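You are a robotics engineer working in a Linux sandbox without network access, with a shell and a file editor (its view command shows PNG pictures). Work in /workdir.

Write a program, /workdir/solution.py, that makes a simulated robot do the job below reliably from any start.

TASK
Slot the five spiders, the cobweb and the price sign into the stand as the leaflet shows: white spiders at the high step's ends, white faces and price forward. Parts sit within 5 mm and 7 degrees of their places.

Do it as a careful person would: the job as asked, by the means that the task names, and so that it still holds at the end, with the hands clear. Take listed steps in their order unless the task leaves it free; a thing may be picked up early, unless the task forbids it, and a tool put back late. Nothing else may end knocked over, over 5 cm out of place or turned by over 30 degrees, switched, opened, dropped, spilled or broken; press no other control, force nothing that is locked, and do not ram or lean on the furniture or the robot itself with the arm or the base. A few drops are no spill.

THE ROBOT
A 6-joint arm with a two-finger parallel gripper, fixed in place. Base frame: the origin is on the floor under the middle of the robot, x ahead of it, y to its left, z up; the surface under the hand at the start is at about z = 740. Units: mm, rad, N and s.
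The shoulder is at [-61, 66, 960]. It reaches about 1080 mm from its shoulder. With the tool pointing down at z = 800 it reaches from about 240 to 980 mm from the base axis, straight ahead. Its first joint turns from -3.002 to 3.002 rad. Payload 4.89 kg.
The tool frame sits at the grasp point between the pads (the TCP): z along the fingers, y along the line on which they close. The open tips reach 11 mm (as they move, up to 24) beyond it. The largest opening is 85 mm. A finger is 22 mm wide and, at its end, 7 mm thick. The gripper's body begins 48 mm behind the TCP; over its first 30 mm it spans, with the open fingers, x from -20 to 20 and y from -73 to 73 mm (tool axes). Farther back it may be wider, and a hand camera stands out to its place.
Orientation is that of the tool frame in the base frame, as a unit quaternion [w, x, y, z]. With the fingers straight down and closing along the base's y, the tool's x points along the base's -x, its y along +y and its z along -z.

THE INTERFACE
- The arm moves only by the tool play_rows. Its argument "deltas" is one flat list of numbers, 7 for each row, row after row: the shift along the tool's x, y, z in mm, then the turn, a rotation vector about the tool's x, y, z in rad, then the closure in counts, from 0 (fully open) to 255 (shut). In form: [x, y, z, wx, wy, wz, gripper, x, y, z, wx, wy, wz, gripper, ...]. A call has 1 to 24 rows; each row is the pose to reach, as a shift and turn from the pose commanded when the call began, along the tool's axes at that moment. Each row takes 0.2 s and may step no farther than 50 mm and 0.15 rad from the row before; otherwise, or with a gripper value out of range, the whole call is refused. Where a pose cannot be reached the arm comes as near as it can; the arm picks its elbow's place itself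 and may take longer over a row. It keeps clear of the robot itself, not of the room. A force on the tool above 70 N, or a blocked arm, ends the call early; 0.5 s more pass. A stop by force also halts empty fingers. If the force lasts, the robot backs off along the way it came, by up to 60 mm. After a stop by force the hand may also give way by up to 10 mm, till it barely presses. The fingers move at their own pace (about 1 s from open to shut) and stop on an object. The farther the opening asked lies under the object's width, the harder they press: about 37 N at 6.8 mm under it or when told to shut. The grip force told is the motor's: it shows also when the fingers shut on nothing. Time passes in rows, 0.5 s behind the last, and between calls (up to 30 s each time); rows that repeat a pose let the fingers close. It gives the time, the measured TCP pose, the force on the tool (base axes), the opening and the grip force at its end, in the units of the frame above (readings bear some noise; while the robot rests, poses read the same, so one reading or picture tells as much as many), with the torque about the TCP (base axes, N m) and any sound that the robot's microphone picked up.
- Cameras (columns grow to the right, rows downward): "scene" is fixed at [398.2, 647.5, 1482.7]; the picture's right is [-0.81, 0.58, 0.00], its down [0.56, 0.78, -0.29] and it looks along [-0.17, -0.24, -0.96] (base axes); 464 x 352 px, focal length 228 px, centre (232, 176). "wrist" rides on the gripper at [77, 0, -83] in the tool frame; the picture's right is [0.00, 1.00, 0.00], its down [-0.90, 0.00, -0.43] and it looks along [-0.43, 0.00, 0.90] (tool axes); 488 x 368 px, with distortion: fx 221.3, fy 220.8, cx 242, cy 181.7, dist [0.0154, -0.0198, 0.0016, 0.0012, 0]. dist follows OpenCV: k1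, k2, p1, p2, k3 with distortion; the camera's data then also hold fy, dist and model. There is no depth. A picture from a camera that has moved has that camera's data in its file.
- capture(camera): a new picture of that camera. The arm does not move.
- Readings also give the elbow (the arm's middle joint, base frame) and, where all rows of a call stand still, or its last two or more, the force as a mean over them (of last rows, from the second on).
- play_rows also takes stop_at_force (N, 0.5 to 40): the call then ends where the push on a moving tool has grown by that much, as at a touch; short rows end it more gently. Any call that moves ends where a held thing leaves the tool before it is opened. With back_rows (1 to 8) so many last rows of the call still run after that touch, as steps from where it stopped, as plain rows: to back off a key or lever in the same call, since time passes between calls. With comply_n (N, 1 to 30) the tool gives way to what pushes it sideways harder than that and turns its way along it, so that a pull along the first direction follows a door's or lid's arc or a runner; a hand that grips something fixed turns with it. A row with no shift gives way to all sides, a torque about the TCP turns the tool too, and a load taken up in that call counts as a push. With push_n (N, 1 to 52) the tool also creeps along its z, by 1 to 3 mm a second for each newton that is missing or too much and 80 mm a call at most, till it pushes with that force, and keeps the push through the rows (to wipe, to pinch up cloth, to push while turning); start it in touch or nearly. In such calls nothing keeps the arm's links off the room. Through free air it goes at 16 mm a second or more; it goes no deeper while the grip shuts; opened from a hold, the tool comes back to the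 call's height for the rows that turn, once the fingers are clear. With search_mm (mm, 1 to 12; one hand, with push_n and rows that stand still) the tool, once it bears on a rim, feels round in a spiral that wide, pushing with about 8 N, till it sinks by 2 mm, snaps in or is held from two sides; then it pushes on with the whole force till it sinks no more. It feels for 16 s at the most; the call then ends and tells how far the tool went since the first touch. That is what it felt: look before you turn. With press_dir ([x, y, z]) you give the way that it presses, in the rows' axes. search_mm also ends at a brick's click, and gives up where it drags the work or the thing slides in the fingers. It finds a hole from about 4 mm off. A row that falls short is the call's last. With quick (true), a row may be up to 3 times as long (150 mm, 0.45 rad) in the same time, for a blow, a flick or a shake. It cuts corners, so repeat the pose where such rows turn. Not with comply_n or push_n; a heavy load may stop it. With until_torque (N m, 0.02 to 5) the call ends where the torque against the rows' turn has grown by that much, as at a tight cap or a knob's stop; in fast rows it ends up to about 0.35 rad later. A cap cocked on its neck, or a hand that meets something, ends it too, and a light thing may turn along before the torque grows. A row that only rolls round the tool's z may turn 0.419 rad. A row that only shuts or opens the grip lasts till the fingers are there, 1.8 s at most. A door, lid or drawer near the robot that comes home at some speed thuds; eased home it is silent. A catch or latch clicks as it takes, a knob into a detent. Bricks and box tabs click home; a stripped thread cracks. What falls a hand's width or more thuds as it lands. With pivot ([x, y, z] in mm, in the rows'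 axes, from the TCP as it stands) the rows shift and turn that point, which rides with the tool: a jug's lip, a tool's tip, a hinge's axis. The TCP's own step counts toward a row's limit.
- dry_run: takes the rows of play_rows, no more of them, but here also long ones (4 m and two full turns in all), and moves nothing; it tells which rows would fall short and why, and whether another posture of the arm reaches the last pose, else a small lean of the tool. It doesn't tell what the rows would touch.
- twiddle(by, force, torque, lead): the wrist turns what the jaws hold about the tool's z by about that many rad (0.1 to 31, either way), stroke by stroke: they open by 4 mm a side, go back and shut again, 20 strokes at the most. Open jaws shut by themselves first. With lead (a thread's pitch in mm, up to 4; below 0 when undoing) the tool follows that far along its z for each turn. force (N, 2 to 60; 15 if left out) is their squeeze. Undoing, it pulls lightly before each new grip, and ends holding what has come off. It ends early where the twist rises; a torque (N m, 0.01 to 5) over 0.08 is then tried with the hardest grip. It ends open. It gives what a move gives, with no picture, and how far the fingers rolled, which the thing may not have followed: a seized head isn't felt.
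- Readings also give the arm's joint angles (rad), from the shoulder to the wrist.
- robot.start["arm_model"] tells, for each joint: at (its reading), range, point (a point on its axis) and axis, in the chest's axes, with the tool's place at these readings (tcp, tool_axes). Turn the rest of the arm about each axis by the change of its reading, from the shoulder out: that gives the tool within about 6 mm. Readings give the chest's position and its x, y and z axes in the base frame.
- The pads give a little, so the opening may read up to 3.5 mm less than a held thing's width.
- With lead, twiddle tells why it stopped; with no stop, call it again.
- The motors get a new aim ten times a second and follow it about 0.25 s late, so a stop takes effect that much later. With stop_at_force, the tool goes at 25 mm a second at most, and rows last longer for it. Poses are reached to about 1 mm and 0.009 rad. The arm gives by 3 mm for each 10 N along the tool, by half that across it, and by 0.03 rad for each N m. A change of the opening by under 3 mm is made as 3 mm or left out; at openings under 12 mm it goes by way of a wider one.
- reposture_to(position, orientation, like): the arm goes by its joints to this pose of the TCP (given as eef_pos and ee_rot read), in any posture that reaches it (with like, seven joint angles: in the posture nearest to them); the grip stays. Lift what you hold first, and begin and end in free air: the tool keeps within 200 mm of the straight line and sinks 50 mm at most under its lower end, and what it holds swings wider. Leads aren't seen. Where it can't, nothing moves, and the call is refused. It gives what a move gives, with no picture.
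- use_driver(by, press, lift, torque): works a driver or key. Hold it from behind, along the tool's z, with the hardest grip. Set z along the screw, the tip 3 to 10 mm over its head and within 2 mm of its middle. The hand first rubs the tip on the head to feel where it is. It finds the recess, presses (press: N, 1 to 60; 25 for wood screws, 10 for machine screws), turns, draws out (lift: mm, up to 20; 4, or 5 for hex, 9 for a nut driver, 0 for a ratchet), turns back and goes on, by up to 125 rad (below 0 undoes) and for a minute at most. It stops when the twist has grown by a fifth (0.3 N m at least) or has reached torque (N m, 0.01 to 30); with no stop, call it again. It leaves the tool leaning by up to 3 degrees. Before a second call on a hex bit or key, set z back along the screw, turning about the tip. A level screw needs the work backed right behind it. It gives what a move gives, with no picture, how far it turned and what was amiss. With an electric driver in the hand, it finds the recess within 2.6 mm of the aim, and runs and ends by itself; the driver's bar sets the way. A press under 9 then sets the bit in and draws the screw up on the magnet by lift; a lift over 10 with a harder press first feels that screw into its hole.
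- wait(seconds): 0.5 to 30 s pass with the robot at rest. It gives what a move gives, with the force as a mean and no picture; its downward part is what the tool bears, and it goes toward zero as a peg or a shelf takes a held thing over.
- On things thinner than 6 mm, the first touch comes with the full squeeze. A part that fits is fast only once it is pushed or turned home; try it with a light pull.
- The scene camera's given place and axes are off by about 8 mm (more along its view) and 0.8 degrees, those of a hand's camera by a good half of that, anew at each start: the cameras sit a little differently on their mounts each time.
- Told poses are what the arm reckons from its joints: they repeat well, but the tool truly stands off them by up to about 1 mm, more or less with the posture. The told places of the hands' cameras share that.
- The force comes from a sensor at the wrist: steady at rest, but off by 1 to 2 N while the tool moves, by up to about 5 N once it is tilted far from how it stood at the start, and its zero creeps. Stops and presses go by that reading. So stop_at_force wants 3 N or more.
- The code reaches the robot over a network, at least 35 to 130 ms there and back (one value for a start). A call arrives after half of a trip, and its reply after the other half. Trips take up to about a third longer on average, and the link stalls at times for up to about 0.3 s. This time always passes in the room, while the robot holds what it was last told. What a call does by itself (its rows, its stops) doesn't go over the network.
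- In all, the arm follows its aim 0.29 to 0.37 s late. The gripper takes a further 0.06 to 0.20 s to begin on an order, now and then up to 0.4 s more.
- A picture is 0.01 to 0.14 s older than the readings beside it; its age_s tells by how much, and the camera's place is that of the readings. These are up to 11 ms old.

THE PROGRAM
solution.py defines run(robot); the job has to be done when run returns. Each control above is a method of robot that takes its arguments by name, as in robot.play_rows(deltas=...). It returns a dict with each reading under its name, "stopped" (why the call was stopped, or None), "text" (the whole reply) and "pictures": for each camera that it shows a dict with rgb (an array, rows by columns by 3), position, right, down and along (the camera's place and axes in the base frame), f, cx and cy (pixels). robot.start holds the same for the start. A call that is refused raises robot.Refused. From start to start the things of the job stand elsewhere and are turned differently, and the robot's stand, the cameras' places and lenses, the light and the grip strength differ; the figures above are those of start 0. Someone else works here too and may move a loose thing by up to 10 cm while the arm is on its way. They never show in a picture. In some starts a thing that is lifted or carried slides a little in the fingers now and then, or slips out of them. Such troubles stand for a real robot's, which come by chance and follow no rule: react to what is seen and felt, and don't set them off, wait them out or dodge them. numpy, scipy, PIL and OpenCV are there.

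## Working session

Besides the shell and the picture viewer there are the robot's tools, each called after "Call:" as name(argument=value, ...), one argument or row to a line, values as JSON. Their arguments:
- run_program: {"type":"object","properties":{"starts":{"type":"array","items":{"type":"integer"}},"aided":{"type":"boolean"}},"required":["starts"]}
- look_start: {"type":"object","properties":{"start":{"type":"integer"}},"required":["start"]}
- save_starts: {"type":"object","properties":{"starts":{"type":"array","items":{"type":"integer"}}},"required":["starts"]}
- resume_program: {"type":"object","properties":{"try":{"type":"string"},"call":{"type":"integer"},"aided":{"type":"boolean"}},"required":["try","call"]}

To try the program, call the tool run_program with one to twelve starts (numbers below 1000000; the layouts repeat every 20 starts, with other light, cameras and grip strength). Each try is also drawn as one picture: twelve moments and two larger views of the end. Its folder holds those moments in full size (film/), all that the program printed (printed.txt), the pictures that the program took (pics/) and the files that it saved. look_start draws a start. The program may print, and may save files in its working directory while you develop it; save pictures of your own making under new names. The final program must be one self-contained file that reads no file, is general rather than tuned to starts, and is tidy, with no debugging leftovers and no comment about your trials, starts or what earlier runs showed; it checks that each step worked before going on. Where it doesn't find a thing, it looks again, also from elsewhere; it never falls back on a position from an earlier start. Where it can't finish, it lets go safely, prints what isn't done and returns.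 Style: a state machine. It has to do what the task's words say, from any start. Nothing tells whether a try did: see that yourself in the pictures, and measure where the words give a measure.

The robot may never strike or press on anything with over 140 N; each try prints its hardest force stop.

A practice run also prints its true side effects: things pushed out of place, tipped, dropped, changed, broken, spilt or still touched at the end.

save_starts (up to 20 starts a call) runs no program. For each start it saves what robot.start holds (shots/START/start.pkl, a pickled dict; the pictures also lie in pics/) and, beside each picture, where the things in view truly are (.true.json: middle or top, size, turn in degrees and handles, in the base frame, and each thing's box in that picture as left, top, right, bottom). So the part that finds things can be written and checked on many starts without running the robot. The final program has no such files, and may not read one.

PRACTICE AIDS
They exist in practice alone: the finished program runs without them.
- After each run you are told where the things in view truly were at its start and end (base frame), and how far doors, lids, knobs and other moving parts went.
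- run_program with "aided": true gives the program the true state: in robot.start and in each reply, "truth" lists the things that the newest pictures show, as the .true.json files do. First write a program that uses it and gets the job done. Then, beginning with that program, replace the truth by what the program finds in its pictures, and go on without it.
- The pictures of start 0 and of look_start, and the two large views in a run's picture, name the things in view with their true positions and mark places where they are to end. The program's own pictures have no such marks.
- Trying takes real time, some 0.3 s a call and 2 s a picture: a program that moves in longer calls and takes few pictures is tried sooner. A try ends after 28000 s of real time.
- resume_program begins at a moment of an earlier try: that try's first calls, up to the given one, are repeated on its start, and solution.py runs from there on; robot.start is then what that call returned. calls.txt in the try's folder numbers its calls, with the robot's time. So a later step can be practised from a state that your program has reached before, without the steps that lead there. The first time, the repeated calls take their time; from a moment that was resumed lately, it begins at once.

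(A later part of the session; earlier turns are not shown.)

```bash
cd /workdir/dev; wc -l *.py; cat f_job.py
```

```text
    71 a_base.py
   206 b_arm.py
    91 c_shapes.py
   210 d_view.py
    71 dbg.py
    38 e_collect.py
    24 e_drop.py
    30 e_drop2.py
   326 e_parts.py
    15 e_reach.py
    18 e_swing.py
    15 e_t.py
     5 ed.py
   922 f_job.py
    26 lint.py
    18 load.py
    26 t_ba.py
    23 t_band.py
    19 t_band2.py
     6 t_band3.py
    20 t_band4.py
    16 t_cal.py
    25 t_cal2.py
    15 t_cloth.py
    20 t_col.py
    14 t_f2.py
     9 t_fall.py
    31 t_fore.py
    27 t_groove.py
    23 t_hand.py
    22 t_hold.py
     8 t_k.py
    19 t_lay.py
    25 t_lay2.py
    25 t_link.py
    25 t_link2.py
     3 t_r2.py
    28 t_rail.py
    20 t_res.py
    19 t_room.py
    35 t_route.py
    14 t_scan.py
    23 t_score.py
    57 t_score2.py
    12 t_score3.py
    34 t_search.py
    10 t_shape.py
    19 t_sign.py
    32 t_sim.py
    23 t_web.py
    13 t_web2.py
     5 t_x.py
    43 web.py
  2874 total
# ---------------------------------------------------------------- the job

# The leaflet's steps: which cut-out goes into which slot.
LEAFLET = (("cobweb", 0), ("brown spider", 1), ("white spider", 2), ("white spider", 3),
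           ("brown spider", 4), ("brown spider", 5), ("price sign", 6))
CARRY_TIPS = {"cobweb": 98.0, "brown spider": 24.0, "white spider": 24.0, "price sign": 15.0}
ALIKE_BEHIND = ("cobweb", "brown spider")      # these look the same from both sides
LOW_REST = -59.0        # far enough forward on the low step for the hand to clear the high row
CLUTTER = 115.0         # whatever crosses the table keeps this high above it
PATIENCE = 3            # setbacks with one cut-out, before giving up
SLIDE = 60.0            # how far a cut-out can slide down and still be in the fingers


def grip_at(x, z, side, tilt=0.0):
    """The tool in a cut-out's frame, its tips at x, z. The camera is on side +1 or -1 of x."""
    return shift(x, 0, z) @ attitude(np.pi * (side > 0), -tilt) @ shift(z=-TIPS)


def ways_in(kind, slot):
    """The ways to take a cut-out to a slot: carrying grip, places to set it down, last grip.

    It is carried deep in the fingers. Where the hand would then meet what is already in the
    stand, it is stood on a step and taken anew: from the side in front of the cobweb, higher up
    in the low row.
    """
    x, y, z = SLOTS[slot]
    for side in (1, -1):
        carry = grip_at(0, CARRY_TIPS[kind], side)
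        beside, low = (x, y - 12, z), (x, LOW_REST, STEPS[0][2])
        if slot == 1:
            for first, (out, up, tilt) in product(((-side * 95, y - 12, z), low), ((35, 30, 60), (45, 32, 45))):
                yield carry, [first, beside], grip_at(-side * out, up, side, rad(tilt))
        elif z < STEPS[1][2]:
            yield carry, [low], grip_at(-27 * np.sign(x), 47 if kind == "price sign" else 56, side)
        else:
            yield carry, [beside], carry


def pinches(shape):
    """The ways to take a lying cut-out by its edges, with the lower corner of each finger.

    The tool is tilted from the cut-out's top toward its foot. The camera is on the foot's side,
    or below zero on the top's.
    """
    width, z = shape.waist
    return [shift(0, 1.5, z) @ attitude(np.sign(tilt) * np.pi / 2, rad(tilt))
            @ shift(11 * np.sign(tilt) * (1 if abs(tilt) < 90 else -1), 0, -tips_at(width))
            for tilt in shape.tilts]


class Part:
    def __init__(self, kind, pose, score=1.0):
        self.kind, self.pose, self.score = kind, pose, score
        self.shape = SHAPES[kind]
        self.left_at = None     # where it lies, if it fell and was left for later

    def stands_by(self, pose):
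        return np.linalg.norm((self.pose - pose)[:2, 3]) < 170


class Job:
    """A state machine: each state is a method that gives the next state."""

    def __init__(self, robot):
        self.robot, self.arm = robot, Arm(robot)
        self.mount, self.stand, self.table = np.eye(4), None, TABLE
        self.loose = []         # cut-outs seen standing on the table
        self.waiting = []       # fallen ones that are left for later
        self.placed = {}        # slot number: kind
        self.aside = np.zeros(len(SLOTS))       # how far to aim along each slot, after a tab has caught on its end
        self.cloth = np.zeros((1, 3))
        self.part = self.slot = None
        self.grip = self.carry_grip = self.next_grip = self.last_grip = None
        self.no_load = None     # what the wrist felt in free air, just before it took hold
        self.rests = []         # where the held cut-out is set down on its way to the slot
        self.stage = 0          # which of these is next
        self.rails = []         # where cut-outs stood and none stands now
        self.upset = False      # whether the cut-out has been dropped, or was not as it seemed
        self.fallen = None      # the pose of one that fell, with the face that shows as its front
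        self.face_shows = True  # whether that is its true front
        self.tried = []         # the pinches that did not catch it
        self.visits, self.setbacks = Counter(), 0

    def run(self):
        state = self.find_stand
        state = _T.get('state') or state  #D
        while state:
            try:
                snap(self, state)  #D
                state = state()
            except Dropped as trouble:
                print(f"{state.__name__}: {trouble}")
                trace('DROP', self.part.kind, state.__name__, self.arm.reading['clock'], 'moved', (self.arm.pose @ inv(self.grip) - self.part.pose)[:3, 3])  #D
                state = self.note_drop
            except Trouble as trouble:
                print(f"{state.__name__}: {trouble}")
                trace('TROUBLE', state.__name__, trouble)  #D
                self.setbacks += 1
                state = self.back_off if self.setbacks <= PATIENCE else self.give_up
        for kind, slot in self.todo():
            print(f"Not done: no {kind} is in slot {slot + 1}.")

    def todo(self):
        return [(kind, slot) for kind, slot in LEAFLET if slot not in self.placed]

    def count(self, what):
        """Counts one more try at something, for this slot."""
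        self.visits[what, self.slot] += 1
        return self.visits[what, self.slot]

    def limit(self, what, most):
        if self.count(what) > most:
            raise Trouble(f"too many tries to {what}")

    # ------------------------------------------------------------ getting about

    def look(self):
        view = View(self.arm.picture(), self.mount)
        keep(self, view)  #D
        return view

    def seat_of(self, slot):
        return self.stand @ shift(*SLOTS[slot] - Z * SLOT_DEPTH)

    def placed_rims(self):
        return [apply(self.seat_of(slot), SHAPES[kind].rim(15)) for slot, kind in self.placed.items()]

    def obstacles(self):
        """Points on the shirts, the cut-outs and the stand, and points on the leaflet's side of the stand."""
        known, beyond = [self.cloth], np.zeros((1, 3))
        known += [apply(part.pose, part.shape.rim(15)) for part in self.loose]
        known += [apply(part.left_at, part.shape.rim(15)) for part in self.waiting]
        if self.stand is not None:
            known += [apply(self.stand, step_points(0, 25)), *self.placed_rims()]
            outward = upright(*self.stand[:3, 3], polar(self.stand[:3, 3])[1])
            depth = max(260, 160 + apply(inv(outward) @ self.stand, step_points(0, 2))[:, 0].max())
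            sheet = [[depth - 0.4 * abs(y) - 0.36 * (270 - z), y, z]
                     for y in range(-240, 241, 30) for z in range(120, 271, 30)]
            roof = list(product(depth + np.arange(0, 301, 50), range(-350, 351, 50), [270]))
            beyond = apply(outward, sheet + roof)
        return np.vstack(known), beyond

    def boxes(self):
        """Boxes round the hand and what it holds, with room for that to slide."""
        hand = HAND if self.fallen is None else WIDE_HAND
        if not self.arm.holding:
            return hand
        rim = apply(inv(self.grip), np.vstack([self.part.shape.rim(15), [[0, 0, -SLIDE * 0.7]]]))
        return np.vstack([hand, np.r_[(rim.max(0) + rim.min(0)) / 2, np.ptp(rim, axis=0) / 2]])

    def route(self, goal):
        """A way up, over and down to goal that is clear and in reach; None if there is none."""
        if not ARM_FOLDED - 15 < np.hypot(*stretch(goal)) < ARM_LENGTH + 8:
            return None
        known, beyond = self.obstacles()
        if self.fallen is not None and not self.arm.holding:
            known = np.vstack([known, apply(self.fallen, self.part.shape.rim(15))])
        boxes, start = self.boxes(), self.arm.pose
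        step = 12 if self.arm.holding else 40

        def room(pose):
            return min(clearance(pose, boxes, known), arm_clearance(pose, known))

        def cleared(pose):
            pose = shift(z=max(0, TABLE + CLUTTER - lowest(pose, boxes))) @ pose
            while room(pose) < 20:
                pose = shift(z=10) @ pose
            return pose

        first, last = cleared(start), cleared(goal)

        def over(lift, bow, hump, step):
            high, far = shift(z=lift) @ first, shift(z=lift) @ last
            path = line(first, high, step) + line(high, far, max(step, 20), bow, hump) + line(far, last, step)
            return [within_reach(pose) for pose in path]

        swings = []
        for lift, bow, hump in product((0, 50, 110), (0, 70, -70, -150), (0, 40, 90)):
            swing = over(lift, bow, hump, 40)
            if all(room(pose) > 15 for pose in swing[::-1]):
                nearness = sum(max(0, 30 - clearance(pose, boxes, beyond)) for pose in swing)
                swings.append((1.5 * lift + abs(bow) + hump + 3 * nearness, lift, bow, hump))
        for _, *swing in sorted(swings)[:8]:
            path = line(start, first, step) + over(*swing, step) + line(last, goal, step if self.fallen is None else 12)
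            path = [within_reach(pose) for pose in path[:-1]] + [goal]
            if self.arm.can_follow(path):
                return path
        return None

    def travel(self, *goals):
        """Goes to the first of these poses that can be reached. Tells whether there was one."""
        for goal in goals:
            path = self.route(goal)
            if path:
                self.arm.follow(path)
                return True
        trace('  no route', [g[:3, 3] for g in goals])  #D
        return False

    def view_of(self, target, yaw, back, height):
        """Looks at a point from so far back and above. None if the arm cannot get there."""
        eyes = [apply(upright(*target, yaw), [-back * share, 0, height - lower])
                for share, lower in ((1, 0), (0.6, 30), (1.4, 30), (0.2, 60))]
        tools, beyond = [looking(eye, target, yaw) for eye in eyes], self.obstacles()[1]
        return self.look() if self.travel(*(tool for tool in tools if clearance(tool, HAND, beyond) > 12)) else None

    # ------------------------------------------------------------ states: finding things

    def find_stand(self):
        self.limit("find the stand", 3)
        scene = View(self.robot.capture(camera="scene")["pictures"]["scene"])
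        here = polar(self.arm.pose[:3, 3])[1]
        places = [apply(upright(*SHOULDER[:2], TABLE, here + aside), X * 600) for aside in (0, -0.6, 0.6, -1.2, 1.2)]
        hint = spot_stand(scene)
        if hint is not None:
            places.insert(0, hint)
        for place in places:
            view = self.view_of(place, polar(place)[1], 90, 400)
            stand = view and guess_stand(view, self.table)
            if stand is not None:
                self.stand = stand
                return self.carry if self.arm.holding else self.calibrate_camera
        raise Trouble("the stand was not found")

    def calibrate_camera(self):
        ahead, views = polar(self.stand[:3, 3])[1] - 0.25, []
        end = 130 * np.sign(self.stand[:3, 0] @ turn(Z * ahead)[:3, 1])
        for yaw, back, aside, along in ((-2.4, 0, 0, -end), (-0.8, 100, 0, end), (0, 40, 60, 0),
                                        (0.8, 20, -60, -end), (2.4, 100, 0, end)):
            target = apply(self.stand, [along, 0, 70])
            eyes = [apply(upright(*target, ahead + yaw), [-back - more, aside, 220]) for more in (0, 50, -50, 100)]
            if self.travel(*(looking(eye, target, ahead + yaw) for eye in eyes)):
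                views.append(self.look())
        result = views and calibrate(views, self.stand)
        if not result:
            return self.find_stand
        self.mount, self.stand = result
        self.table = self.stand[2, 3]
        return self.survey

    def lacking(self):
        """The kinds of which fewer have been seen than are still to be placed."""
        wanted, seen = [kind for kind, _ in self.todo()], [part.kind for part in self.loose + self.waiting]
        return [kind for kind in SHAPES if seen.count(kind) < wanted.count(kind)]

    def note_parts(self, view, middle, reach):
        """Adds the cut-outs seen round middle. Of two in one place the likelier stays."""
        middle = np.r_[middle[:2], self.table + RAIL_FLOOR]
        kinds = sorted({kind for kind, _ in self.todo()})
        seen = [Part(kind, pose, score) for score, kind, pose in find_parts(view, middle, reach, kinds)]
        parts, self.loose = self.loose + seen, []
        for part in sorted(parts, key=lambda part: -part.score - 0.2 * (part.kind == "white spider")):
            x, y, _ = np.abs(apply(inv(self.stand), part.pose[:3, 3]))
            apart = all(np.linalg.norm((part.pose - other.pose)[:2, 3]) > 35 for other in self.loose)
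            if apart and (x > HALF_LENGTH + 20 or y > 90):
                self.loose.append(part)
        trace('  parts', [(p.kind[:3], p.pose[:2, 3].round(), round(np.degrees(yaw_of(p.pose))), round(p.score, 2)) for p in self.loose])  #D

    def survey(self):
        self.limit("find the cut-outs", 3)
        self.arm.jaws = OPEN
        bearing = polar(self.stand[:3, 3])[1]
        outward = upright(*self.stand[:3, 3], bearing)
        for out, aside in ((-60, -320), (80, 320), (60, -320), (-20, 320), (-100, -200), (100, 450),
                           (-100, -450), (0, 200), (-200, 300), (-200, -300), (200, -300), (200, 300)):
            if not self.lacking():
                break
            place = apply(outward, [out, aside, 0])
            view = self.view_of(apply(outward, [out + 40, aside, 0]), bearing - 0.15, 200, 380)
            if view:
                self.note_parts(view, place, 190)
                self.cloth = max(self.cloth, spot_cloth(view, self.table), key=len)
        return self.search if self.fallen is not None and self.part.kind in self.lacking() else self.choose

    def next_step(self):
        """The leaflet's next kind and slot, and the cut-outs for it.

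        What stands in the way of a fallen one goes first, once the two slots that need the most room are done.
        """
        in_way = [part for part in self.loose if any(part.stands_by(other.left_at) for other in self.waiting)]
< truncated lines 335-707 >
...p, depth

    def holders(self, grip):
        """Where a pinched cut-out can be stood, best first: the mouth, and the rails if it is not a slot."""
        if self.part.shape is COBWEB or grip[2, 2] > -0.45:
            return iter(())
        places = [(self.stand @ shift(*SLOTS[slot]), None) for kind, slot in self.todo()
                  if SHAPES[kind] is self.part.shape]
        places += [(rail @ shift(z=RAIL_DEPTH), rail) for rail in self.rails
                   if all(np.linalg.norm((rail - part.pose)[:3, 3]) > 30 for part in self.loose)]
        ranked = []
        for (place, rail), yaw in product(places, (0, np.pi)):
            mouth = place @ turn(Z * yaw)
            foot = mouth @ shift(z=-SLOT_DEPTH)
            room, done = self.room_for(foot @ grip), any(map(self.is_seated, self.fronts(foot)))
            if room > 4 and (done or rail is not None or any(any(self.face_grips(way)) for way in self.fronts(foot))):
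                cost = 25 * self.cramped(foot @ grip) - min(room, 20) - 20 * done - 10 * (rail is None)
                ranked.append((cost, mouth, rail))
        trace('  holders', [(round(r[0]), r[2] is None) for r in sorted(ranked, key=RANK)[:5]])  #D
        return ((mouth, rail) for _, mouth, rail in sorted(ranked, key=RANK)
                if all(self.route(mouth @ shift(0, y, z) @ grip) for y, z in ((0, -SLOT_DEPTH), (-30, 60))))

    def lays(self, grip):
        """Where a pinched cut-out can be laid so as to take it better, best first.

        The cobweb is leant on the high step, with its top jutting out. The others lie flat.
        """
        (front, back, height), shape = STEPS[1], self.part.shape
        if shape is COBWEB:
            leant = turn(X * rad(-54)) @ shift(0, -1.5, -height / np.cos(rad(54)))
            places = [upright(0, edge, height, yaw) @ leant for edge, yaw in ((front, 0), (back, np.pi))]
            hand, takes = SLIM_HAND, [grip_at(0, 150, side) for side in (1, -1)]
        else:
            flat = turn(X * rad(-90)) @ shift(0, -1.5, -shape.hub)
            places = [upright(0, y, 0, yaw) @ flat for y, yaw in product((-155, 155), rad(range(0, 360, 60)))]
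            hand, takes = WIDE_HAND, [take for take in pinches(shape) if next(self.holders(take), None)]
        rails = np.array(self.rails + [part.pose for part in self.loose])[:, :3, 3]
        placed = np.vstack([np.zeros(3), *self.placed_rims()])
        options = []
        for x, place in product((0, -100, 100, -140, 140), places):
            pose = self.stand @ shift(x) @ place
            rim = apply(pose, shape.rim(8))
            aside = min(cdist(rim, rails).min() - 70, 3 * (gap(rim, placed) - 8))
            room = min(self.room_for(pose @ grip), aside, polar(apply(pose, Z * shape.hub))[0] - 300)
            for take in takes if room > 1 else ():
                least = min(room, self.room_for(pose @ take @ shift(z=-30), hand))
                if least > 1:
                    options.append((25 * (self.cramped(pose @ grip) + self.cramped(pose @ take)) - least, pose, take))
        trace('  lays', sorted(round(o[0]) for o in options)[:4])  #D
        return (pose for _, pose, take in sorted(options, key=RANK)
                if self.route(pose @ grip) and self.route(pose @ take))

    def size_up(self):
        """Looks at a fallen cut-out from close by."""
        self.limit("pick the cut-out up", 12)
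        kind, half = self.part.kind, self.part.shape.height / 2
        self.arm.jaws, up = OPEN, -self.fallen[:3, 1]
        middle = apply(self.fallen, Z * half) + 70 * (up - up[2] * Z)
        views = self.views_round(middle, 240) or self.views_round(middle, 330)
        pose, score = refit_fallen(views, kind, self.fallen) if views else (self.fallen, 0)
        trace('  close', round(score, 2), six(inv(self.fallen) @ pose), 'tilt', np.degrees(np.arccos([-pose[2, 1], pose[2, 2]])), 'middle', apply(pose, Z * half))  #D
        if score < FOUND[kind]:
            return self.search
        self.fallen, self.face_shows = pose, right_colour(views, kind, pose)
        if any(map(self.is_seated, self.fronts(pose))):
            self.placed[self.slot] = kind
            return self.choose
        return self.take_by_faces

    def take_by_faces(self):
        """Takes a cut-out that stands or leans as it would from its rails, if its top is free."""
        arm = self.arm
        arm.jaws = jaws_for(10)
        ways = [(pose, *way) for pose in self.fronts(self.fallen) for way in self.face_grips(pose)]
        for pose, grip, depth in sorted(ways, key=lambda way: 100 * abs(way[1][0, 2]) - way[2]):
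            goal, near = pose @ grip, pose @ grip @ shift(z=-depth - 20)
            if self.route(goal) and self.route(self.stand @ shift(*self.rests[0]) @ grip) and self.travel(near):
                break
        else:
            return self.pinch
        trace('  by faces', depth, np.degrees(angles_of(grip)))  #D
        if not self.close_on(pose, goal):
            trace('  TOP FAILED', six(inv(goal) @ arm.pose), arm.force)  #D
            arm.jaws = jaws_for(10)
            arm.move(near, 3)
            return self.size_up if self.count("take it by its faces") % 2 else self.pinch
        self.fallen = None
        return self.draw_out

    def pinch(self):
        """Takes a fallen cut-out by its edges: if it can be, so that it can be stood up at once."""
        arm, pose, width = self.arm, self.fallen, self.part.shape.waist[0]
        arm.jaws = jaws_for(width + 7)
        if min(np.linalg.norm((pose - self.seat_of(slot))[:3, 3]) for slot in range(len(SLOTS))) < 12:
            raise Trouble(f"the {self.part.kind} is stuck askew in the stand")
        if len(self.tried) >= 3:
            self.tried = []
            return self.drag
        grips = pinches(self.part.shape)
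        rooms = [self.room_for(pose @ grip) for grip in grips]
        trace('  rooms', np.round(rooms))  #D
        ways = [(self.tried.count(number), self.cramped(pose @ grips[number]), second, -min(room, 8), number)
                for (number, room), second in product(enumerate(rooms), (False, True)) if room > 1]
        for _, _, second, _, number in sorted(ways):
            grip = grips[number]
            if self.route(pose @ grip) and next((self.lays if second else self.holders)(grip), None) is not None:
                self.tried.append(number)
                if self.travel(pose @ shift(y=-22) @ grip):
                    break
        else:
            return self.put_off if any(part.stands_by(pose) for part in self.loose) else self.drag
        short = tips_at(width) - tips_at(width + 7)
        arm.move(pose @ shift(y=-8) @ grip @ shift(z=short), 3, stop_at=5)
        arm.move(pose @ shift(y=0.8) @ grip @ shift(z=short), 0.7, stop_at=3)
        trace('  down', six(inv(pose) @ arm.pose @ shift(z=-short) @ inv(grip)), np.degrees(angles_of(grip)), arm.force)  #D
        arm.move(arm.pose @ shift(z=-short))
        arm.set_jaws(jaws_for(width - 10))      # shut on nothing, the tips would dig into the table
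        trace('  pinched', arm.reading['finger_gap'], arm.reading['gripper_force'], arm.force)  #D
        self.look()  #D
        if abs(arm.reading["finger_gap"] - width + 1) > 6:
            self.let_go()
            arm.move(within_reach(shift(z=50) @ arm.pose), 6)
            return self.search
        arm.set_jaws(SHUT)
        self.grip = inv(pose) @ arm.pose
        arm.rise(15, 3)
        self.tried = []
        return self.lay_down if second else self.stand_up

    def drags(self):
        """The ways to draw the fallen cut-out toward free table, best first: the tool on it, and the shift."""
        pose, shape, face = self.fallen, self.part.shape, -self.fallen[:3, 1]
        rim, hub = apply(pose, shape.rim(6)), apply(pose, Z * shape.hub)
        rails = [apply(rail, np.outer(range(-40, 41, 10), X) + Z * RAIL_DEPTH) for rail in self.rails]
        things = np.vstack([self.obstacles()[0], *rails])
        higher = things[things[:, 2] > rim[:, 2].min() + 4]
        options = []
        for bearing, length in product(rad(range(0, 360, 15)), (50, 90, 130, 180)):
            way = turn(Z * bearing)[:3, 0]
            end = hub + way * length
            gaps = np.array([gap(rim + way * step, higher) for step in range(5, length, 5)])
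            astray = max(0, 300 - polar(end)[0]) + max(0, np.linalg.norm(end - self.stand[:3, 3]) - 280) / 3
            ease = max(self.room_for(shift(*way * length) @ pose @ grip) for grip in pinches(shape))
            room = min(gap(rim + way * length, things), 40) + 4 * np.clip(ease, 0, 15) - astray
            options.append((np.maximum(8 - gaps, 0).sum() - room - 60 * way @ face + 0.15 * length, way, length))
        for _, way, length in sorted(options, key=RANK)[:12]:
            ahead = way - face * (way @ face)
            spot = hub + 12 * ahead + 1.5 * face if face[2] > 0.6 else rim[rim[:, 2].argmax()]
            tools = [shift(*spot) @ turn(np.cross(Z, way) * lean) @ attitude(yaw) @ shift(z=-TIPS)
                     for lean, yaw in product((0, 0.35), rad(range(0, 360, 30)))]
            rooms = [min(self.room_for(shift(*way * step + Z * 6) @ tool, SLIM_HAND)
                         for step in np.linspace(0, length, 5)) for tool in tools]
            trace('  drags', round(_), way, length, round(max(rooms)))  #D
            for number in np.argsort(-np.minimum(rooms, 25), kind="stable")[:3]:
                if rooms[number] > 1.5:
                    yield tools[number], way * length

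    def drag(self):
        """Draws a cut-out that the open hand cannot get at into the open, under the shut finger tips."""
        self.limit("get at the fallen cut-out", 4)
        arm = self.arm
        arm.set_jaws(SHUT)
        for tool, way in self.drags():
            if self.route(shift(*way) @ tool) and self.travel(shift(z=25) @ tool):
                break
        else:
            raise Trouble(f"the hand cannot get at the fallen {self.part.kind}")
        if arm.move(shift(z=-8) @ tool, 2, stop_at=3):
            trace('  on it', six(inv(tool) @ arm.pose), arm.force)  #D
            for _ in range(3):
                arm.follow(line(arm.pose, shift(*way / 3) @ arm.pose, 2.5), push_n=4)
                trace('  dragged', (arm.pose - tool)[:3, 3], arm.force)  #D
            self.fallen = shift(*way) @ self.fallen
        arm.rise(40, 8)
        return self.search

    def put_off(self):
        """Leaves a fallen cut-out till those that stand in the way have been taken."""
        self.part.left_at = self.fallen
        self.waiting.append(self.part)
        return self.choose

    def let_go(self):
        self.arm.set_jaws(jaws_for(min(self.arm.reading["finger_gap"] + 7, 85)))

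    def lay_down(self):
        """Lays a pinched cut-out where it can be taken in a better way."""
        arm, pose = self.arm, next(self.lays(self.grip), None)
        if pose is None or not self.travel(shift(z=25) @ pose @ self.grip):
            raise Trouble(f"there is nowhere to lay the {self.part.kind}")
        self.look()  #D
        arm.move(shift(z=-3) @ pose @ self.grip, 1.5, stop_at=3)
        trace('  propped', six(inv(pose) @ arm.pose @ inv(self.grip)), arm.force, truth(self, self.part.kind, shift(z=25) @ pose))  #D
        self.let_go()
        self.fallen = pose
        arm.move(arm.pose @ shift(z=-60), 6)
        return self.search

    def stand_up(self):
        """Turns a pinched cut-out upright and stands it in its slot, or else in another or in empty rails."""
        self.limit("stand the cut-out up", 10)
        arm, part, hinge = self.arm, self.part, self.part.shape.waist[1]
        mouth, rail = next(self.holders(self.grip), (None, None))
        if mouth is None or not self.travel(mouth @ shift(0, -6, 45) @ self.grip):
            raise Trouble(f"there is nowhere to stand the {part.kind}")
        view = self.look()
        pose, score = refit_part([view], part.kind, arm.pose @ inv(self.grip), (0, 2, 4), hinge)
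        trace('  in hand', rail is None, round(score, 2), six(self.grip @ inv(arm.pose) @ pose), truth(self, part.kind, pose), arm.reading['finger_gap'])  #D
        if score > SURE[part.kind] - 0.1:
            self.grip = inv(pose) @ arm.pose
        self.face_shows = right_colour([view], part.kind, pose)
        depth, sunk, askew = SLOT_DEPTH, 0, np.eye(4)
        if rail is not None:
            corner = shift(part.shape.outline[0, 0])
            depth, sunk, askew = RAIL_DEPTH, RAIL_DEPTH, corner @ turn(Y * 0.12) @ inv(corner)     # corner first
            mouth = fit_groove(view, mouth)
            if mouth is None:
                self.rails = [other for other in self.rails if other is not rail]
                return self.stand_up
        arm.move(mouth @ shift(0, -12, 8 - sunk) @ self.grip, 6)
        self.touch_down(mouth @ shift(0, -12, -sunk))
        arm.rise(3 + sunk, 4)
        if not self.probe(mouth @ askew, depth, hinge):
            arm.rise(15, 6)
            return self.stand_up
        arm.move(arm.pose @ inv(askew @ self.grip) @ self.grip, 2, stop_at=8)
        trace('  stood', six(inv(mouth) @ arm.pose @ inv(self.grip)), arm.force)  #D
        self.let_go()
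        self.fallen = mouth @ shift(z=-depth)
        for step, way in ((4, [0, -15, 6]), (12, [0, -15, 60])):
            arm.move(shift(*mouth[:3, :3] @ way) @ arm.pose, step)
        if rail is not None:
            part.pose = self.fronts(self.fallen)[0]
            self.loose.append(part)
            return self.choose
        if not any(map(self.is_seated, self.fronts(self.fallen))):      # the wrong slot, or back to front
            return self.take_by_faces
        self.placed[self.slot] = part.kind
        return self.check

    def back_off(self):
        """Lifts the hand clear and takes the step up again."""
        self.visits.clear()
        if self.arm.jaws == LOOSE:
            self.arm.set_jaws(SHUT)
        path = line(self.arm.pose, within_reach(shift(z=25) @ self.arm.pose), 6)
        if self.arm.can_follow(path):
            self.arm.follow(path)
        if self.arm.holding:
            return self.carry if self.fallen is None else self.lay_down
        self.loose = []
        return self.find_stand if self.slot is None else self.survey

    def give_up(self):
        """Sets down what is held, where it was taken from or else where it is, and lifts the hand clear."""
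        arm = self.arm
        if arm.holding:
            home = self.part.pose if self.fallen is None else self.fallen
            with suppress(Trouble):
                self.travel(shift(z=SLIDE) @ home @ self.grip)
            with suppress(Trouble):
                arm.move(shift(z=self.table - arm.pose[2, 3]) @ arm.pose, 2.5, stop_at=4)
            with suppress(Trouble):
                self.let_go()
        with suppress(Trouble):
            arm.move(within_reach(shift(z=100) @ arm.pose), 8)


def run(robot):
    Job(robot).run()
```

```bash
cd /workdir/dev; sed -n 232,610p f_job.py
```

```text
            if self.travel(*(looking(eye, target, ahead + yaw) for eye in eyes)):
                views.append(self.look())
        result = views and calibrate(views, self.stand)
        if not result:
            return self.find_stand
        self.mount, self.stand = result
        self.table = self.stand[2, 3]
        return self.survey

    def lacking(self):
        """The kinds of which fewer have been seen than are still to be placed."""
        wanted, seen = [kind for kind, _ in self.todo()], [part.kind for part in self.loose + self.waiting]
        return [kind for kind in SHAPES if seen.count(kind) < wanted.count(kind)]

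    def note_parts(self, view, middle, reach):
        """Adds the cut-outs seen round middle. Of two in one place the likelier stays."""
        middle = np.r_[middle[:2], self.table + RAIL_FLOOR]
        kinds = sorted({kind for kind, _ in self.todo()})
        seen = [Part(kind, pose, score) for score, kind, pose in find_parts(view, middle, reach, kinds)]
        parts, self.loose = self.loose + seen, []
        for part in sorted(parts, key=lambda part: -part.score - 0.2 * (part.kind == "white spider")):
            x, y, _ = np.abs(apply(inv(self.stand), part.pose[:3, 3]))
            apart = all(np.linalg.norm((part.pose - other.pose)[:2, 3]) > 35 for other in self.loose)
            if apart and (x > HALF_LENGTH + 20 or y > 90):
                self.loose.append(part)
        trace('  parts', [(p.kind[:3], p.pose[:2, 3].round(), round(np.degrees(yaw_of(p.pose))), round(p.score, 2)) for p in self.loose])  #D

    def survey(self):
        self.limit("find the cut-outs", 3)
        self.arm.jaws = OPEN
        bearing = polar(self.stand[:3, 3])[1]
        outward = upright(*self.stand[:3, 3], bearing)
        for out, aside in ((-60, -320), (80, 320), (60, -320), (-20, 320), (-100, -200), (100, 450),
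                           (-100, -450), (0, 200), (-200, 300), (-200, -300), (200, -300), (200, 300)):
            if not self.lacking():
                break
            place = apply(outward, [out, aside, 0])
            view = self.view_of(apply(outward, [out + 40, aside, 0]), bearing - 0.15, 200, 380)
            if view:
                self.note_parts(view, place, 190)
                self.cloth = max(self.cloth, spot_cloth(view, self.table), key=len)
        return self.search if self.fallen is not None and self.part.kind in self.lacking() else self.choose

    def next_step(self):
        """The leaflet's next kind and slot, and the cut-outs for it.

        What stands in the way of a fallen one goes first, once the two slots that need the most room are done.
        """
        in_way = [part for part in self.loose if any(part.stands_by(other.left_at) for other in self.waiting)]
        for kind, slot in self.todo():
            first, spare, fallen = ([part for part in group if part.kind == kind]
                                    for group in (in_way, self.loose, self.waiting))
            if not in_way:
                return kind, slot, spare or fallen
            if first or (spare and slot < 2):
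                return kind, slot, first or spare
        return kind, slot, []

    def choose(self):
        """Picks the next step, a cut-out for it and a way to hold that."""
        if not self.todo():
            return self.finish
        if self.slot in self.placed:
            self.upset, self.setbacks = False, 0
        self.fallen = None
        kind, self.slot, parts = self.next_step()
        if not parts:
            return self.survey
        seat = self.seat_of(self.slot)
        around = np.vstack([self.obstacles()[1]] + [apply(part.pose, part.shape.rim(15)) for part in self.loose])

        def cost(option):
            part, (carry, rests, last) = option
            tools = self.stand @ shift(*rests[0]) @ last, seat @ last
            rolls = [wrist_roll(pose) for pose in (part.pose @ carry, seat @ carry, *tools)]
            folded = max(0, *(330 - polar(apply(tool, -Z * WRIST_BACK))[0] for tool in tools))
            crowded = max(0, *(40 - clearance(tool, HAND, around) for tool in tools))
            camera_out = abs(apply(shift(*SLOTS[self.slot]) @ last, CAMERA[:3, 3])[0]) > 170
            return (np.linalg.norm((part.pose - seat)[:2, 3]) / 300 + abs(rolls[1] - rolls[0]) / 3
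                    + 10 * max(0, np.abs(rolls).max() - 2.7) + folded / 30 + crowded / 10 + camera_out
                    + (rests[-1][2] - rests[0][2]) / 25 - 2 * part.score)

        for part, (carry, rests, last) in sorted(product(parts, ways_in(kind, self.slot)), key=cost):
            if all(self.route(pose) for pose in (part.pose @ carry, self.stand @ shift(*rests[0]) @ last, seat @ last)):
                self.part, self.rests = part, rests
                self.grip, self.carry_grip, self.last_grip = carry, carry, last
                trace('  chose', kind, part.pose[:2, 3], np.array(rests[0]), apply(last, Z * TIPS), np.degrees(angles_of(last)), 'roll', np.array([wrist_roll(p) for p in (part.pose @ carry, seat @ carry, seat @ last)]))  #D
                if part not in self.waiting:
                    return self.sight
                self.waiting.remove(part)
                self.upset, self.fallen = True, part.left_at
                return self.search
        raise Trouble(f"the arm cannot take a {kind} to its slot")

    # ------------------------------------------------------------ states: fetching

    def sight(self):
        """Looks at the cut-out from close by, just before taking it."""
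        self.limit("take the cut-out", 6)
        part = self.part
        self.arm.jaws = AJAR
        height = max(125 - CARRY_TIPS[part.kind], 82)
        if not self.travel(*(part.pose @ shift(0, -front, height) @ self.grip for front in (85, 110, 60))):
            raise Trouble(f"the {part.kind} is out of reach")
        view = self.look()
        pose, score = refit_part([view], part.kind, part.pose, (0, 1, 3, 5))
        trace('  sight', round(score, 2), six(inv(part.pose) @ pose), truth(self, part.kind, pose))  #D
        if score < SURE[part.kind] or not right_colour([view], part.kind, pose):
            return self.doubt
        part.pose = upright(*pose[:3, 3], rail_yaw(view, pose) if part.shape is SIGN else yaw_of(pose))
        return self.grasp

    def take_hold(self, pose):
        """Shuts the fingers on the cut-out standing at pose, and notes how it then lies in them."""
        self.arm.set_jaws(SHUT)
        grip = inv(pose) @ self.arm.pose
        yaw, tilt, _ = angles_of(grip)
        x, _, z = apply(grip, Z * TIPS)
        self.grip = shift(x, 0, z) @ attitude(np.pi * round(yaw / np.pi), tilt) @ shift(z=-TIPS)
        trace('  hold', self.arm.reading['finger_gap'], self.arm.reading['gripper_force'], six(inv(self.grip) @ grip), self.arm.force @ pose[:3, :3])  #D
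        return self.arm.holding

    def close_on(self, pose, goal):
        """Slides the fingers over the cut-out at pose and takes hold. Tells whether that worked."""
        self.no_load, self.stage = self.arm.load(), 0
        return not self.arm.move(goal, 4, stop_at=5) and self.take_hold(pose)

    def grasp(self):
        arm, goal = self.arm, self.part.pose @ self.grip
        above = shift(z=arm.pose[2, 3] - goal[2, 3]) @ goal
        arm.move(above)
        if not self.close_on(self.part.pose, goal):
            trace('  GRASP FAILED', six(inv(goal) @ arm.pose), arm.force)  #D
            arm.set_jaws(AJAR)
            arm.move(above, 10)
            return self.doubt
        self.loose.remove(self.part)
        self.rails.append(self.part.pose)
        return self.draw_out

    def draw_out(self):
        """Lifts the cut-out from its rails. If it binds and the board comes along, turns to free it."""
        self.limit("free the cut-out from its rails", 10)
        arm, low = self.arm, self.arm.pose
        arm.rise(12, 4)
        force, twist = arm.load() - self.no_load
        trace('  pull', round(force, 1), round(twist, 2))  #D
        if force > -2.4:
            return self.carry
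        arm.move(low, 3, stop_at=8)
        arm.move(arm.pose @ turn(-Z * 0.014 * np.sign(twist)))
        return self.draw_out

    def carry(self):
        """Takes the cut-out to above the stand and makes sure where the slot is."""
        self.limit("find the slot", 8)
        x, y, _ = self.rests[self.stage]
        y = y + 47 if self.slot == 0 and 1 in self.placed else min(y, SLOTS[self.slot, 1] - 35)
        heights = (154, 134) if self.slot == 0 else (185, 150)
        if not self.travel(*(within_reach(self.stand @ shift(x, y, up) @ self.grip) for up in heights)):
            raise Trouble("the stand is out of reach")
        view = self.look()
        stand = fit_stand(view, self.stand, self.slot)
        trace('  stand', stand is not None and six(inv(self.stand) @ stand), [k for k, _ in match_slots(view, self.stand, 4)])  #D
        if stand is None:
            return self.find_stand
        self.stand = stand
        self.arm.move(within_reach(self.rest() @ shift(z=SLIDE + 5) @ self.grip), 12)
        return self.feel

    # ------------------------------------------------------------ states: slotting in

    def rest(self):
        return self.stand @ shift(*self.rests[self.stage])

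    def foot(self, place):
        """Where the held cut-out's foot is reckoned to be, seen from a place."""
        return (inv(place) @ self.arm.pose @ inv(self.grip))[:3, 3]

    def hop(self, stage):
        """Takes the cut-out from where it is on the stand to just above another of its rests."""
        self.stage = stage
        above = self.rest() @ shift(z=6) @ self.grip
        higher = max(0, above[2, 3] - self.arm.pose[2, 3])
        self.arm.rise(1.5 * higher, 8)      # over a step, with room to slide
        self.arm.move(shift(z=self.arm.pose[2, 3] - above[2, 3]) @ above, 12)

    def touch_down(self, rest):
        """Lowers the foot onto a place. Gives how much sooner it touched than reckoned."""
        near = rest @ shift(z=min(4, self.foot(rest)[2])) @ self.grip
        path = line(self.arm.pose, near, 2.5) + line(near, rest @ shift(z=-8) @ self.grip, 1.0)
        if not self.arm.follow(path, stop_at=3):
            raise Trouble("nothing was felt where the cut-out was to stand")
        early = self.foot(rest)[2]
        self.grip = shift(z=early) @ self.grip
        return early

    def look_along(self):
        """Looks down on the cut-out at its rest: how far it lies off, and whether the stand has moved."""
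        view = self.look()
        stand = fit_stand(view, self.stand, self.slot)
        sure = len(match_slots(view, self.stand, 6)) > 1
        if sure and np.linalg.norm(apply(stand - self.stand, SLOTS[self.slot])) > 1.5:
            trace('  STAND MOVED', six(inv(self.stand) @ stand))  #D
            self.stand = stand
        held = view, self.part.shape, self.arm.pose @ inv(self.grip)
        return measure_held(*held, 22) or measure_held(*held, 34) or 0.0

    def feel(self, settled=False):
        """Stands the cut-out beside its slot, and finds out how it lies in the fingers."""
        self.limit("set the cut-out down", 16)
        early = self.touch_down(self.rest())
        tilted = abs(angles_of(self.grip)[1]) > 0.2
        along = 0.0 if tilted else self.look_along()
        trace('  feel early', early.round(2), 'band', round(along, 2) or None, 'tips', apply(self.grip, Z * TIPS), '' if tilted else truth(self, self.part.kind, self.arm.pose @ inv(self.grip)))  #D
        self.grip = shift(-along) @ self.grip
        off = np.linalg.norm((self.grip - self.last_grip)[:3, 3]) > 3.5
        slid = abs(early) > 1.5 or (abs(along) > 1.5 and not settled) or (tilted and off)
        astray = off and self.last_grip is not self.carry_grip
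        if slid and self.stage > 0:         # in front of the cobweb there is no room to take it from above
            return self.return_to_rest
        if slid or astray:
            self.next_grip = shift(z=14) @ self.carry_grip if slid else self.last_grip
            return self.regrip
        if self.stage == len(self.rests) - 1:
            return self.insert
        self.hop(self.stage + 1)
        return self.feel

    def regrip(self):
        """Lets the cut-out stand straight between loose fingers, and takes it anew."""
        arm, rest = self.arm, self.rest()
        x, y, _ = self.foot(rest)
        standing = rest @ shift(x, y)
        tips, goal = arm.pose @ shift(z=TIPS), standing @ self.next_grip @ shift(z=TIPS)
        higher = shift(z=np.clip(max(goal[2, 3], rest[2, 3] + 40) - tips[2, 3], 0, 16)) @ tips   # frees the palm
        arm.set_jaws(LOOSE)
        arm.follow([pose @ shift(z=-TIPS) for pose in line(tips, higher, 6) + line(higher, goal, 6)])
        if not self.take_hold(standing):
            raise Dropped("it slipped out of the fingers")
        arm.rise(3)
        return self.feel_again

    def feel_again(self):
        return self.feel(settled=True)

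    def probe(self, mouth, depth, hinge=np.inf):
        """Feels for a slot with light touches, each where the earlier ones make it likeliest.

        Pushes the cut-out home there, and tells whether it went in. One that can swing about a
        hinge at some height is swung across the slot, not shifted.
        """
        arm = self.arm
        x, y = np.meshgrid(*[np.arange(-6, 6.1, 0.2)] * 2, indexing="ij")
        spread = (x / 1.3) ** 2 + (y / (1 + 80 / hinge)) ** 2
        belief = np.exp(-spread / 0.8) + 0.02 * np.exp(-spread / 8)
        for _ in range(8):
            best = uniform_filter(belief, 8).argmax()
            aim = mouth @ shift(x.flat[best], y.flat[best]) @ turn(X * y.flat[best] / hinge)
            for _ in range(3):
                arm.move(aim @ shift(z=2.5) @ self.grip, 6)
                if np.abs(self.foot(aim)[:2]).max() < 0.45:
                    break
            free = arm.force
            arm.move(aim @ shift(z=-4) @ self.grip, 1.0, stop_at=3)
            trace('  peck', apply(inv(mouth), aim[:3, 3])[:2], self.foot(mouth), (arm.force - free) @ mouth[:3, :3])  #D
            if self.foot(mouth)[2] < -0.5:
                arm.move(aim @ shift(z=-depth - 2) @ self.grip, 1.0, stop_at=7)
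                trace('  push', self.foot(mouth), (arm.force - free) @ mouth[:3, :3])  #D
            foot = self.foot(mouth)
            if foot[2] < -5.5:
                return True
            miss = np.maximum(np.abs(x - foot[0]), np.abs(y - foot[1]))
            if foot[2] < -0.5:      # caught on the chamfer, which pushes toward the middle
                push = (arm.force - free) @ mouth[:3, :3]
                toward = ramp((x - foot[0]) * push[0] + (y - foot[1]) * push[1], -0.4, 0.4)
                belief *= 0.05 + ramp(miss, 2.2, 1.5) * ramp(miss, 0.2, 0.8) * toward
            else:
                belief *= 0.1 + ramp(miss, 0.7, 1.3)
            arm.rise(3 - foot[2])
            if foot[2] > 1:         # it has slid in the fingers
                break
        return False

    def insert(self):
        self.arm.rise(3)
        went_in = self.probe(self.stand @ shift(*SLOTS[self.slot] + X * self.aside[self.slot]), SLOT_DEPTH)
        return self.release if went_in else self.return_to_rest

    def return_to_rest(self):
        self.limit("slot the cut-out in", 3)
        self.hop(0)
        self.touch_down(self.rest())
        self.next_grip = shift(z=14) @ self.carry_grip
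        return self.regrip

    def release(self):
        self.arm.set_jaws(AJAR if self.last_grip is self.carry_grip else FREE)
        self.placed[self.slot] = self.part.kind
        trace('  released F', self.arm.force @ self.stand[:3, :3])  #D
        self.arm.rise(self.part.shape.height + 15 - apply(self.grip, Z * TIPS)[2], 8)
        return self.check

    def views_of_seat(self):
        """Pictures of the slot's cut-out from the front, one from each place that can be reached."""
        seat, height = self.seat_of(self.slot), self.part.shape.height
        tips = max(height + 30, 185 - SLOTS[self.slot, 2])
        near, *far = [[seat @ shift(y=-front) @ grip_at(0, tips + higher, side) for side in (1, -1)]
                      for front, higher in ((70, 0), (110, -25), (130, 20))]
        near.sort(key=lambda pose: abs(wrist_roll(pose) - wrist_roll(self.arm.pose)))
        for places in (near, *far):
            if self.travel(*places):
                yield self.look()
        for aside in (0, -0.6, 0.6):
            yield self.view_of(apply(seat, Z * height / 2), yaw_of(seat) + np.pi / 2 + aside, 130, 260)

    def is_seated(self, pose):
        off = inv(self.seat_of(self.slot)) @ pose
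        return all(np.abs(off[:3, 3]) < (4, 5, 7.5)) and off.diagonal().min() > np.cos(rad(6))

    def check(self):
        """Looks whether the cut-out has stayed in its slot, if need be from several places."""
        seat, kind = self.seat_of(self.slot), self.part.kind
        self.arm.jaws, self.fallen = AJAR, None
        cocked = [seat @ shift(-3.5 * side, 0, 6) @ turn(Y * 0.25 * side) for side in (1, -1)]     # a corner on the rim
        best = seat, SURE[kind]
        for view in filter(None, self.views_of_seat()):
            for guess in seat, *cocked:
                pose, score = refit_part([view], kind, guess, (0, 2, 3, 4))
                trace('  seated', self.slot, round(score, 2), six(inv(seat) @ pose), right_colour([view], kind, pose), truth(self, kind, seat))  #D
                if score > max(SURE[kind], best[1] - 0.15) and self.is_seated(pose):
                    return self.choose
                best = max(best, (pose, score), key=SCORE)
        del self.placed[self.slot]
        self.fallen = best[0]
        self.aside[self.slot] += np.clip(10 * (inv(seat) @ self.fallen)[0, 2], -1, 1)
        return self.size_up

    def finish(self):
        self.arm.rise(40)
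        print("All seven cut-outs are in their slots.")
        trace('END', [(k, truth(self, kind, self.seat_of(k), True)) for k, kind in self.placed.items()])  #D

    # ------------------------------------------------------------ states: setbacks

    def views_round(self, place, height):
        """Pictures of a place from above, from three sides."""
        views = [self.view_of(place, polar(place)[1] + yaw, 0.35 * height, height) for yaw in (-0.2, -2.2, 1.9)]
        return list(filter(None, views))

    def views_across(self, place, yaw):
        """Slanting pictures of both faces of what stands at a place, turned by yaw."""
        views = [self.view_of(place, yaw + aside, 210, 290) for aside in (1.1, 2.0, -2.0, -1.1)]
        return list(filter(None, views))

    def doubt(self):
        """A cut-out is not as it seemed. Its board may have been moved, or else it lies or leans."""
        part, self.fallen = self.part, self.part.pose
        if self.upset:
            self.loose.remove(part)
            return self.size_up
        self.upset = True
        self.loose = [other for other in self.loose if np.linalg.norm((other.pose - part.pose)[:2, 3]) > 200]
        return self.survey

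    def note_drop(self):
        """Notes where the cut-out was let go of, and looks whether it fell back into its rails."""
        home, tips = self.part.pose, apply(self.arm.pose, Z * TIPS)
        self.upset, self.fallen = True, upright(*tips[:2], self.table, yaw_of(self.arm.pose @ inv(self.grip)))
        self.arm.jaws = OPEN
        if np.linalg.norm(tips[:2] - home[:2, 3]) < 60:
            view = self.view_of(home[:3, 3], yaw_of(home) + np.pi / 2, 140, 330)
            if view:
                self.note_parts(view, home[:3, 3], 15)
        return self.search if self.part.kind in self.lacking() else self.choose

    def search(self):
        """Looks for a cut-out that lies or leans round where it was last known to be."""
        self.limit("find what was dropped", 12)
```

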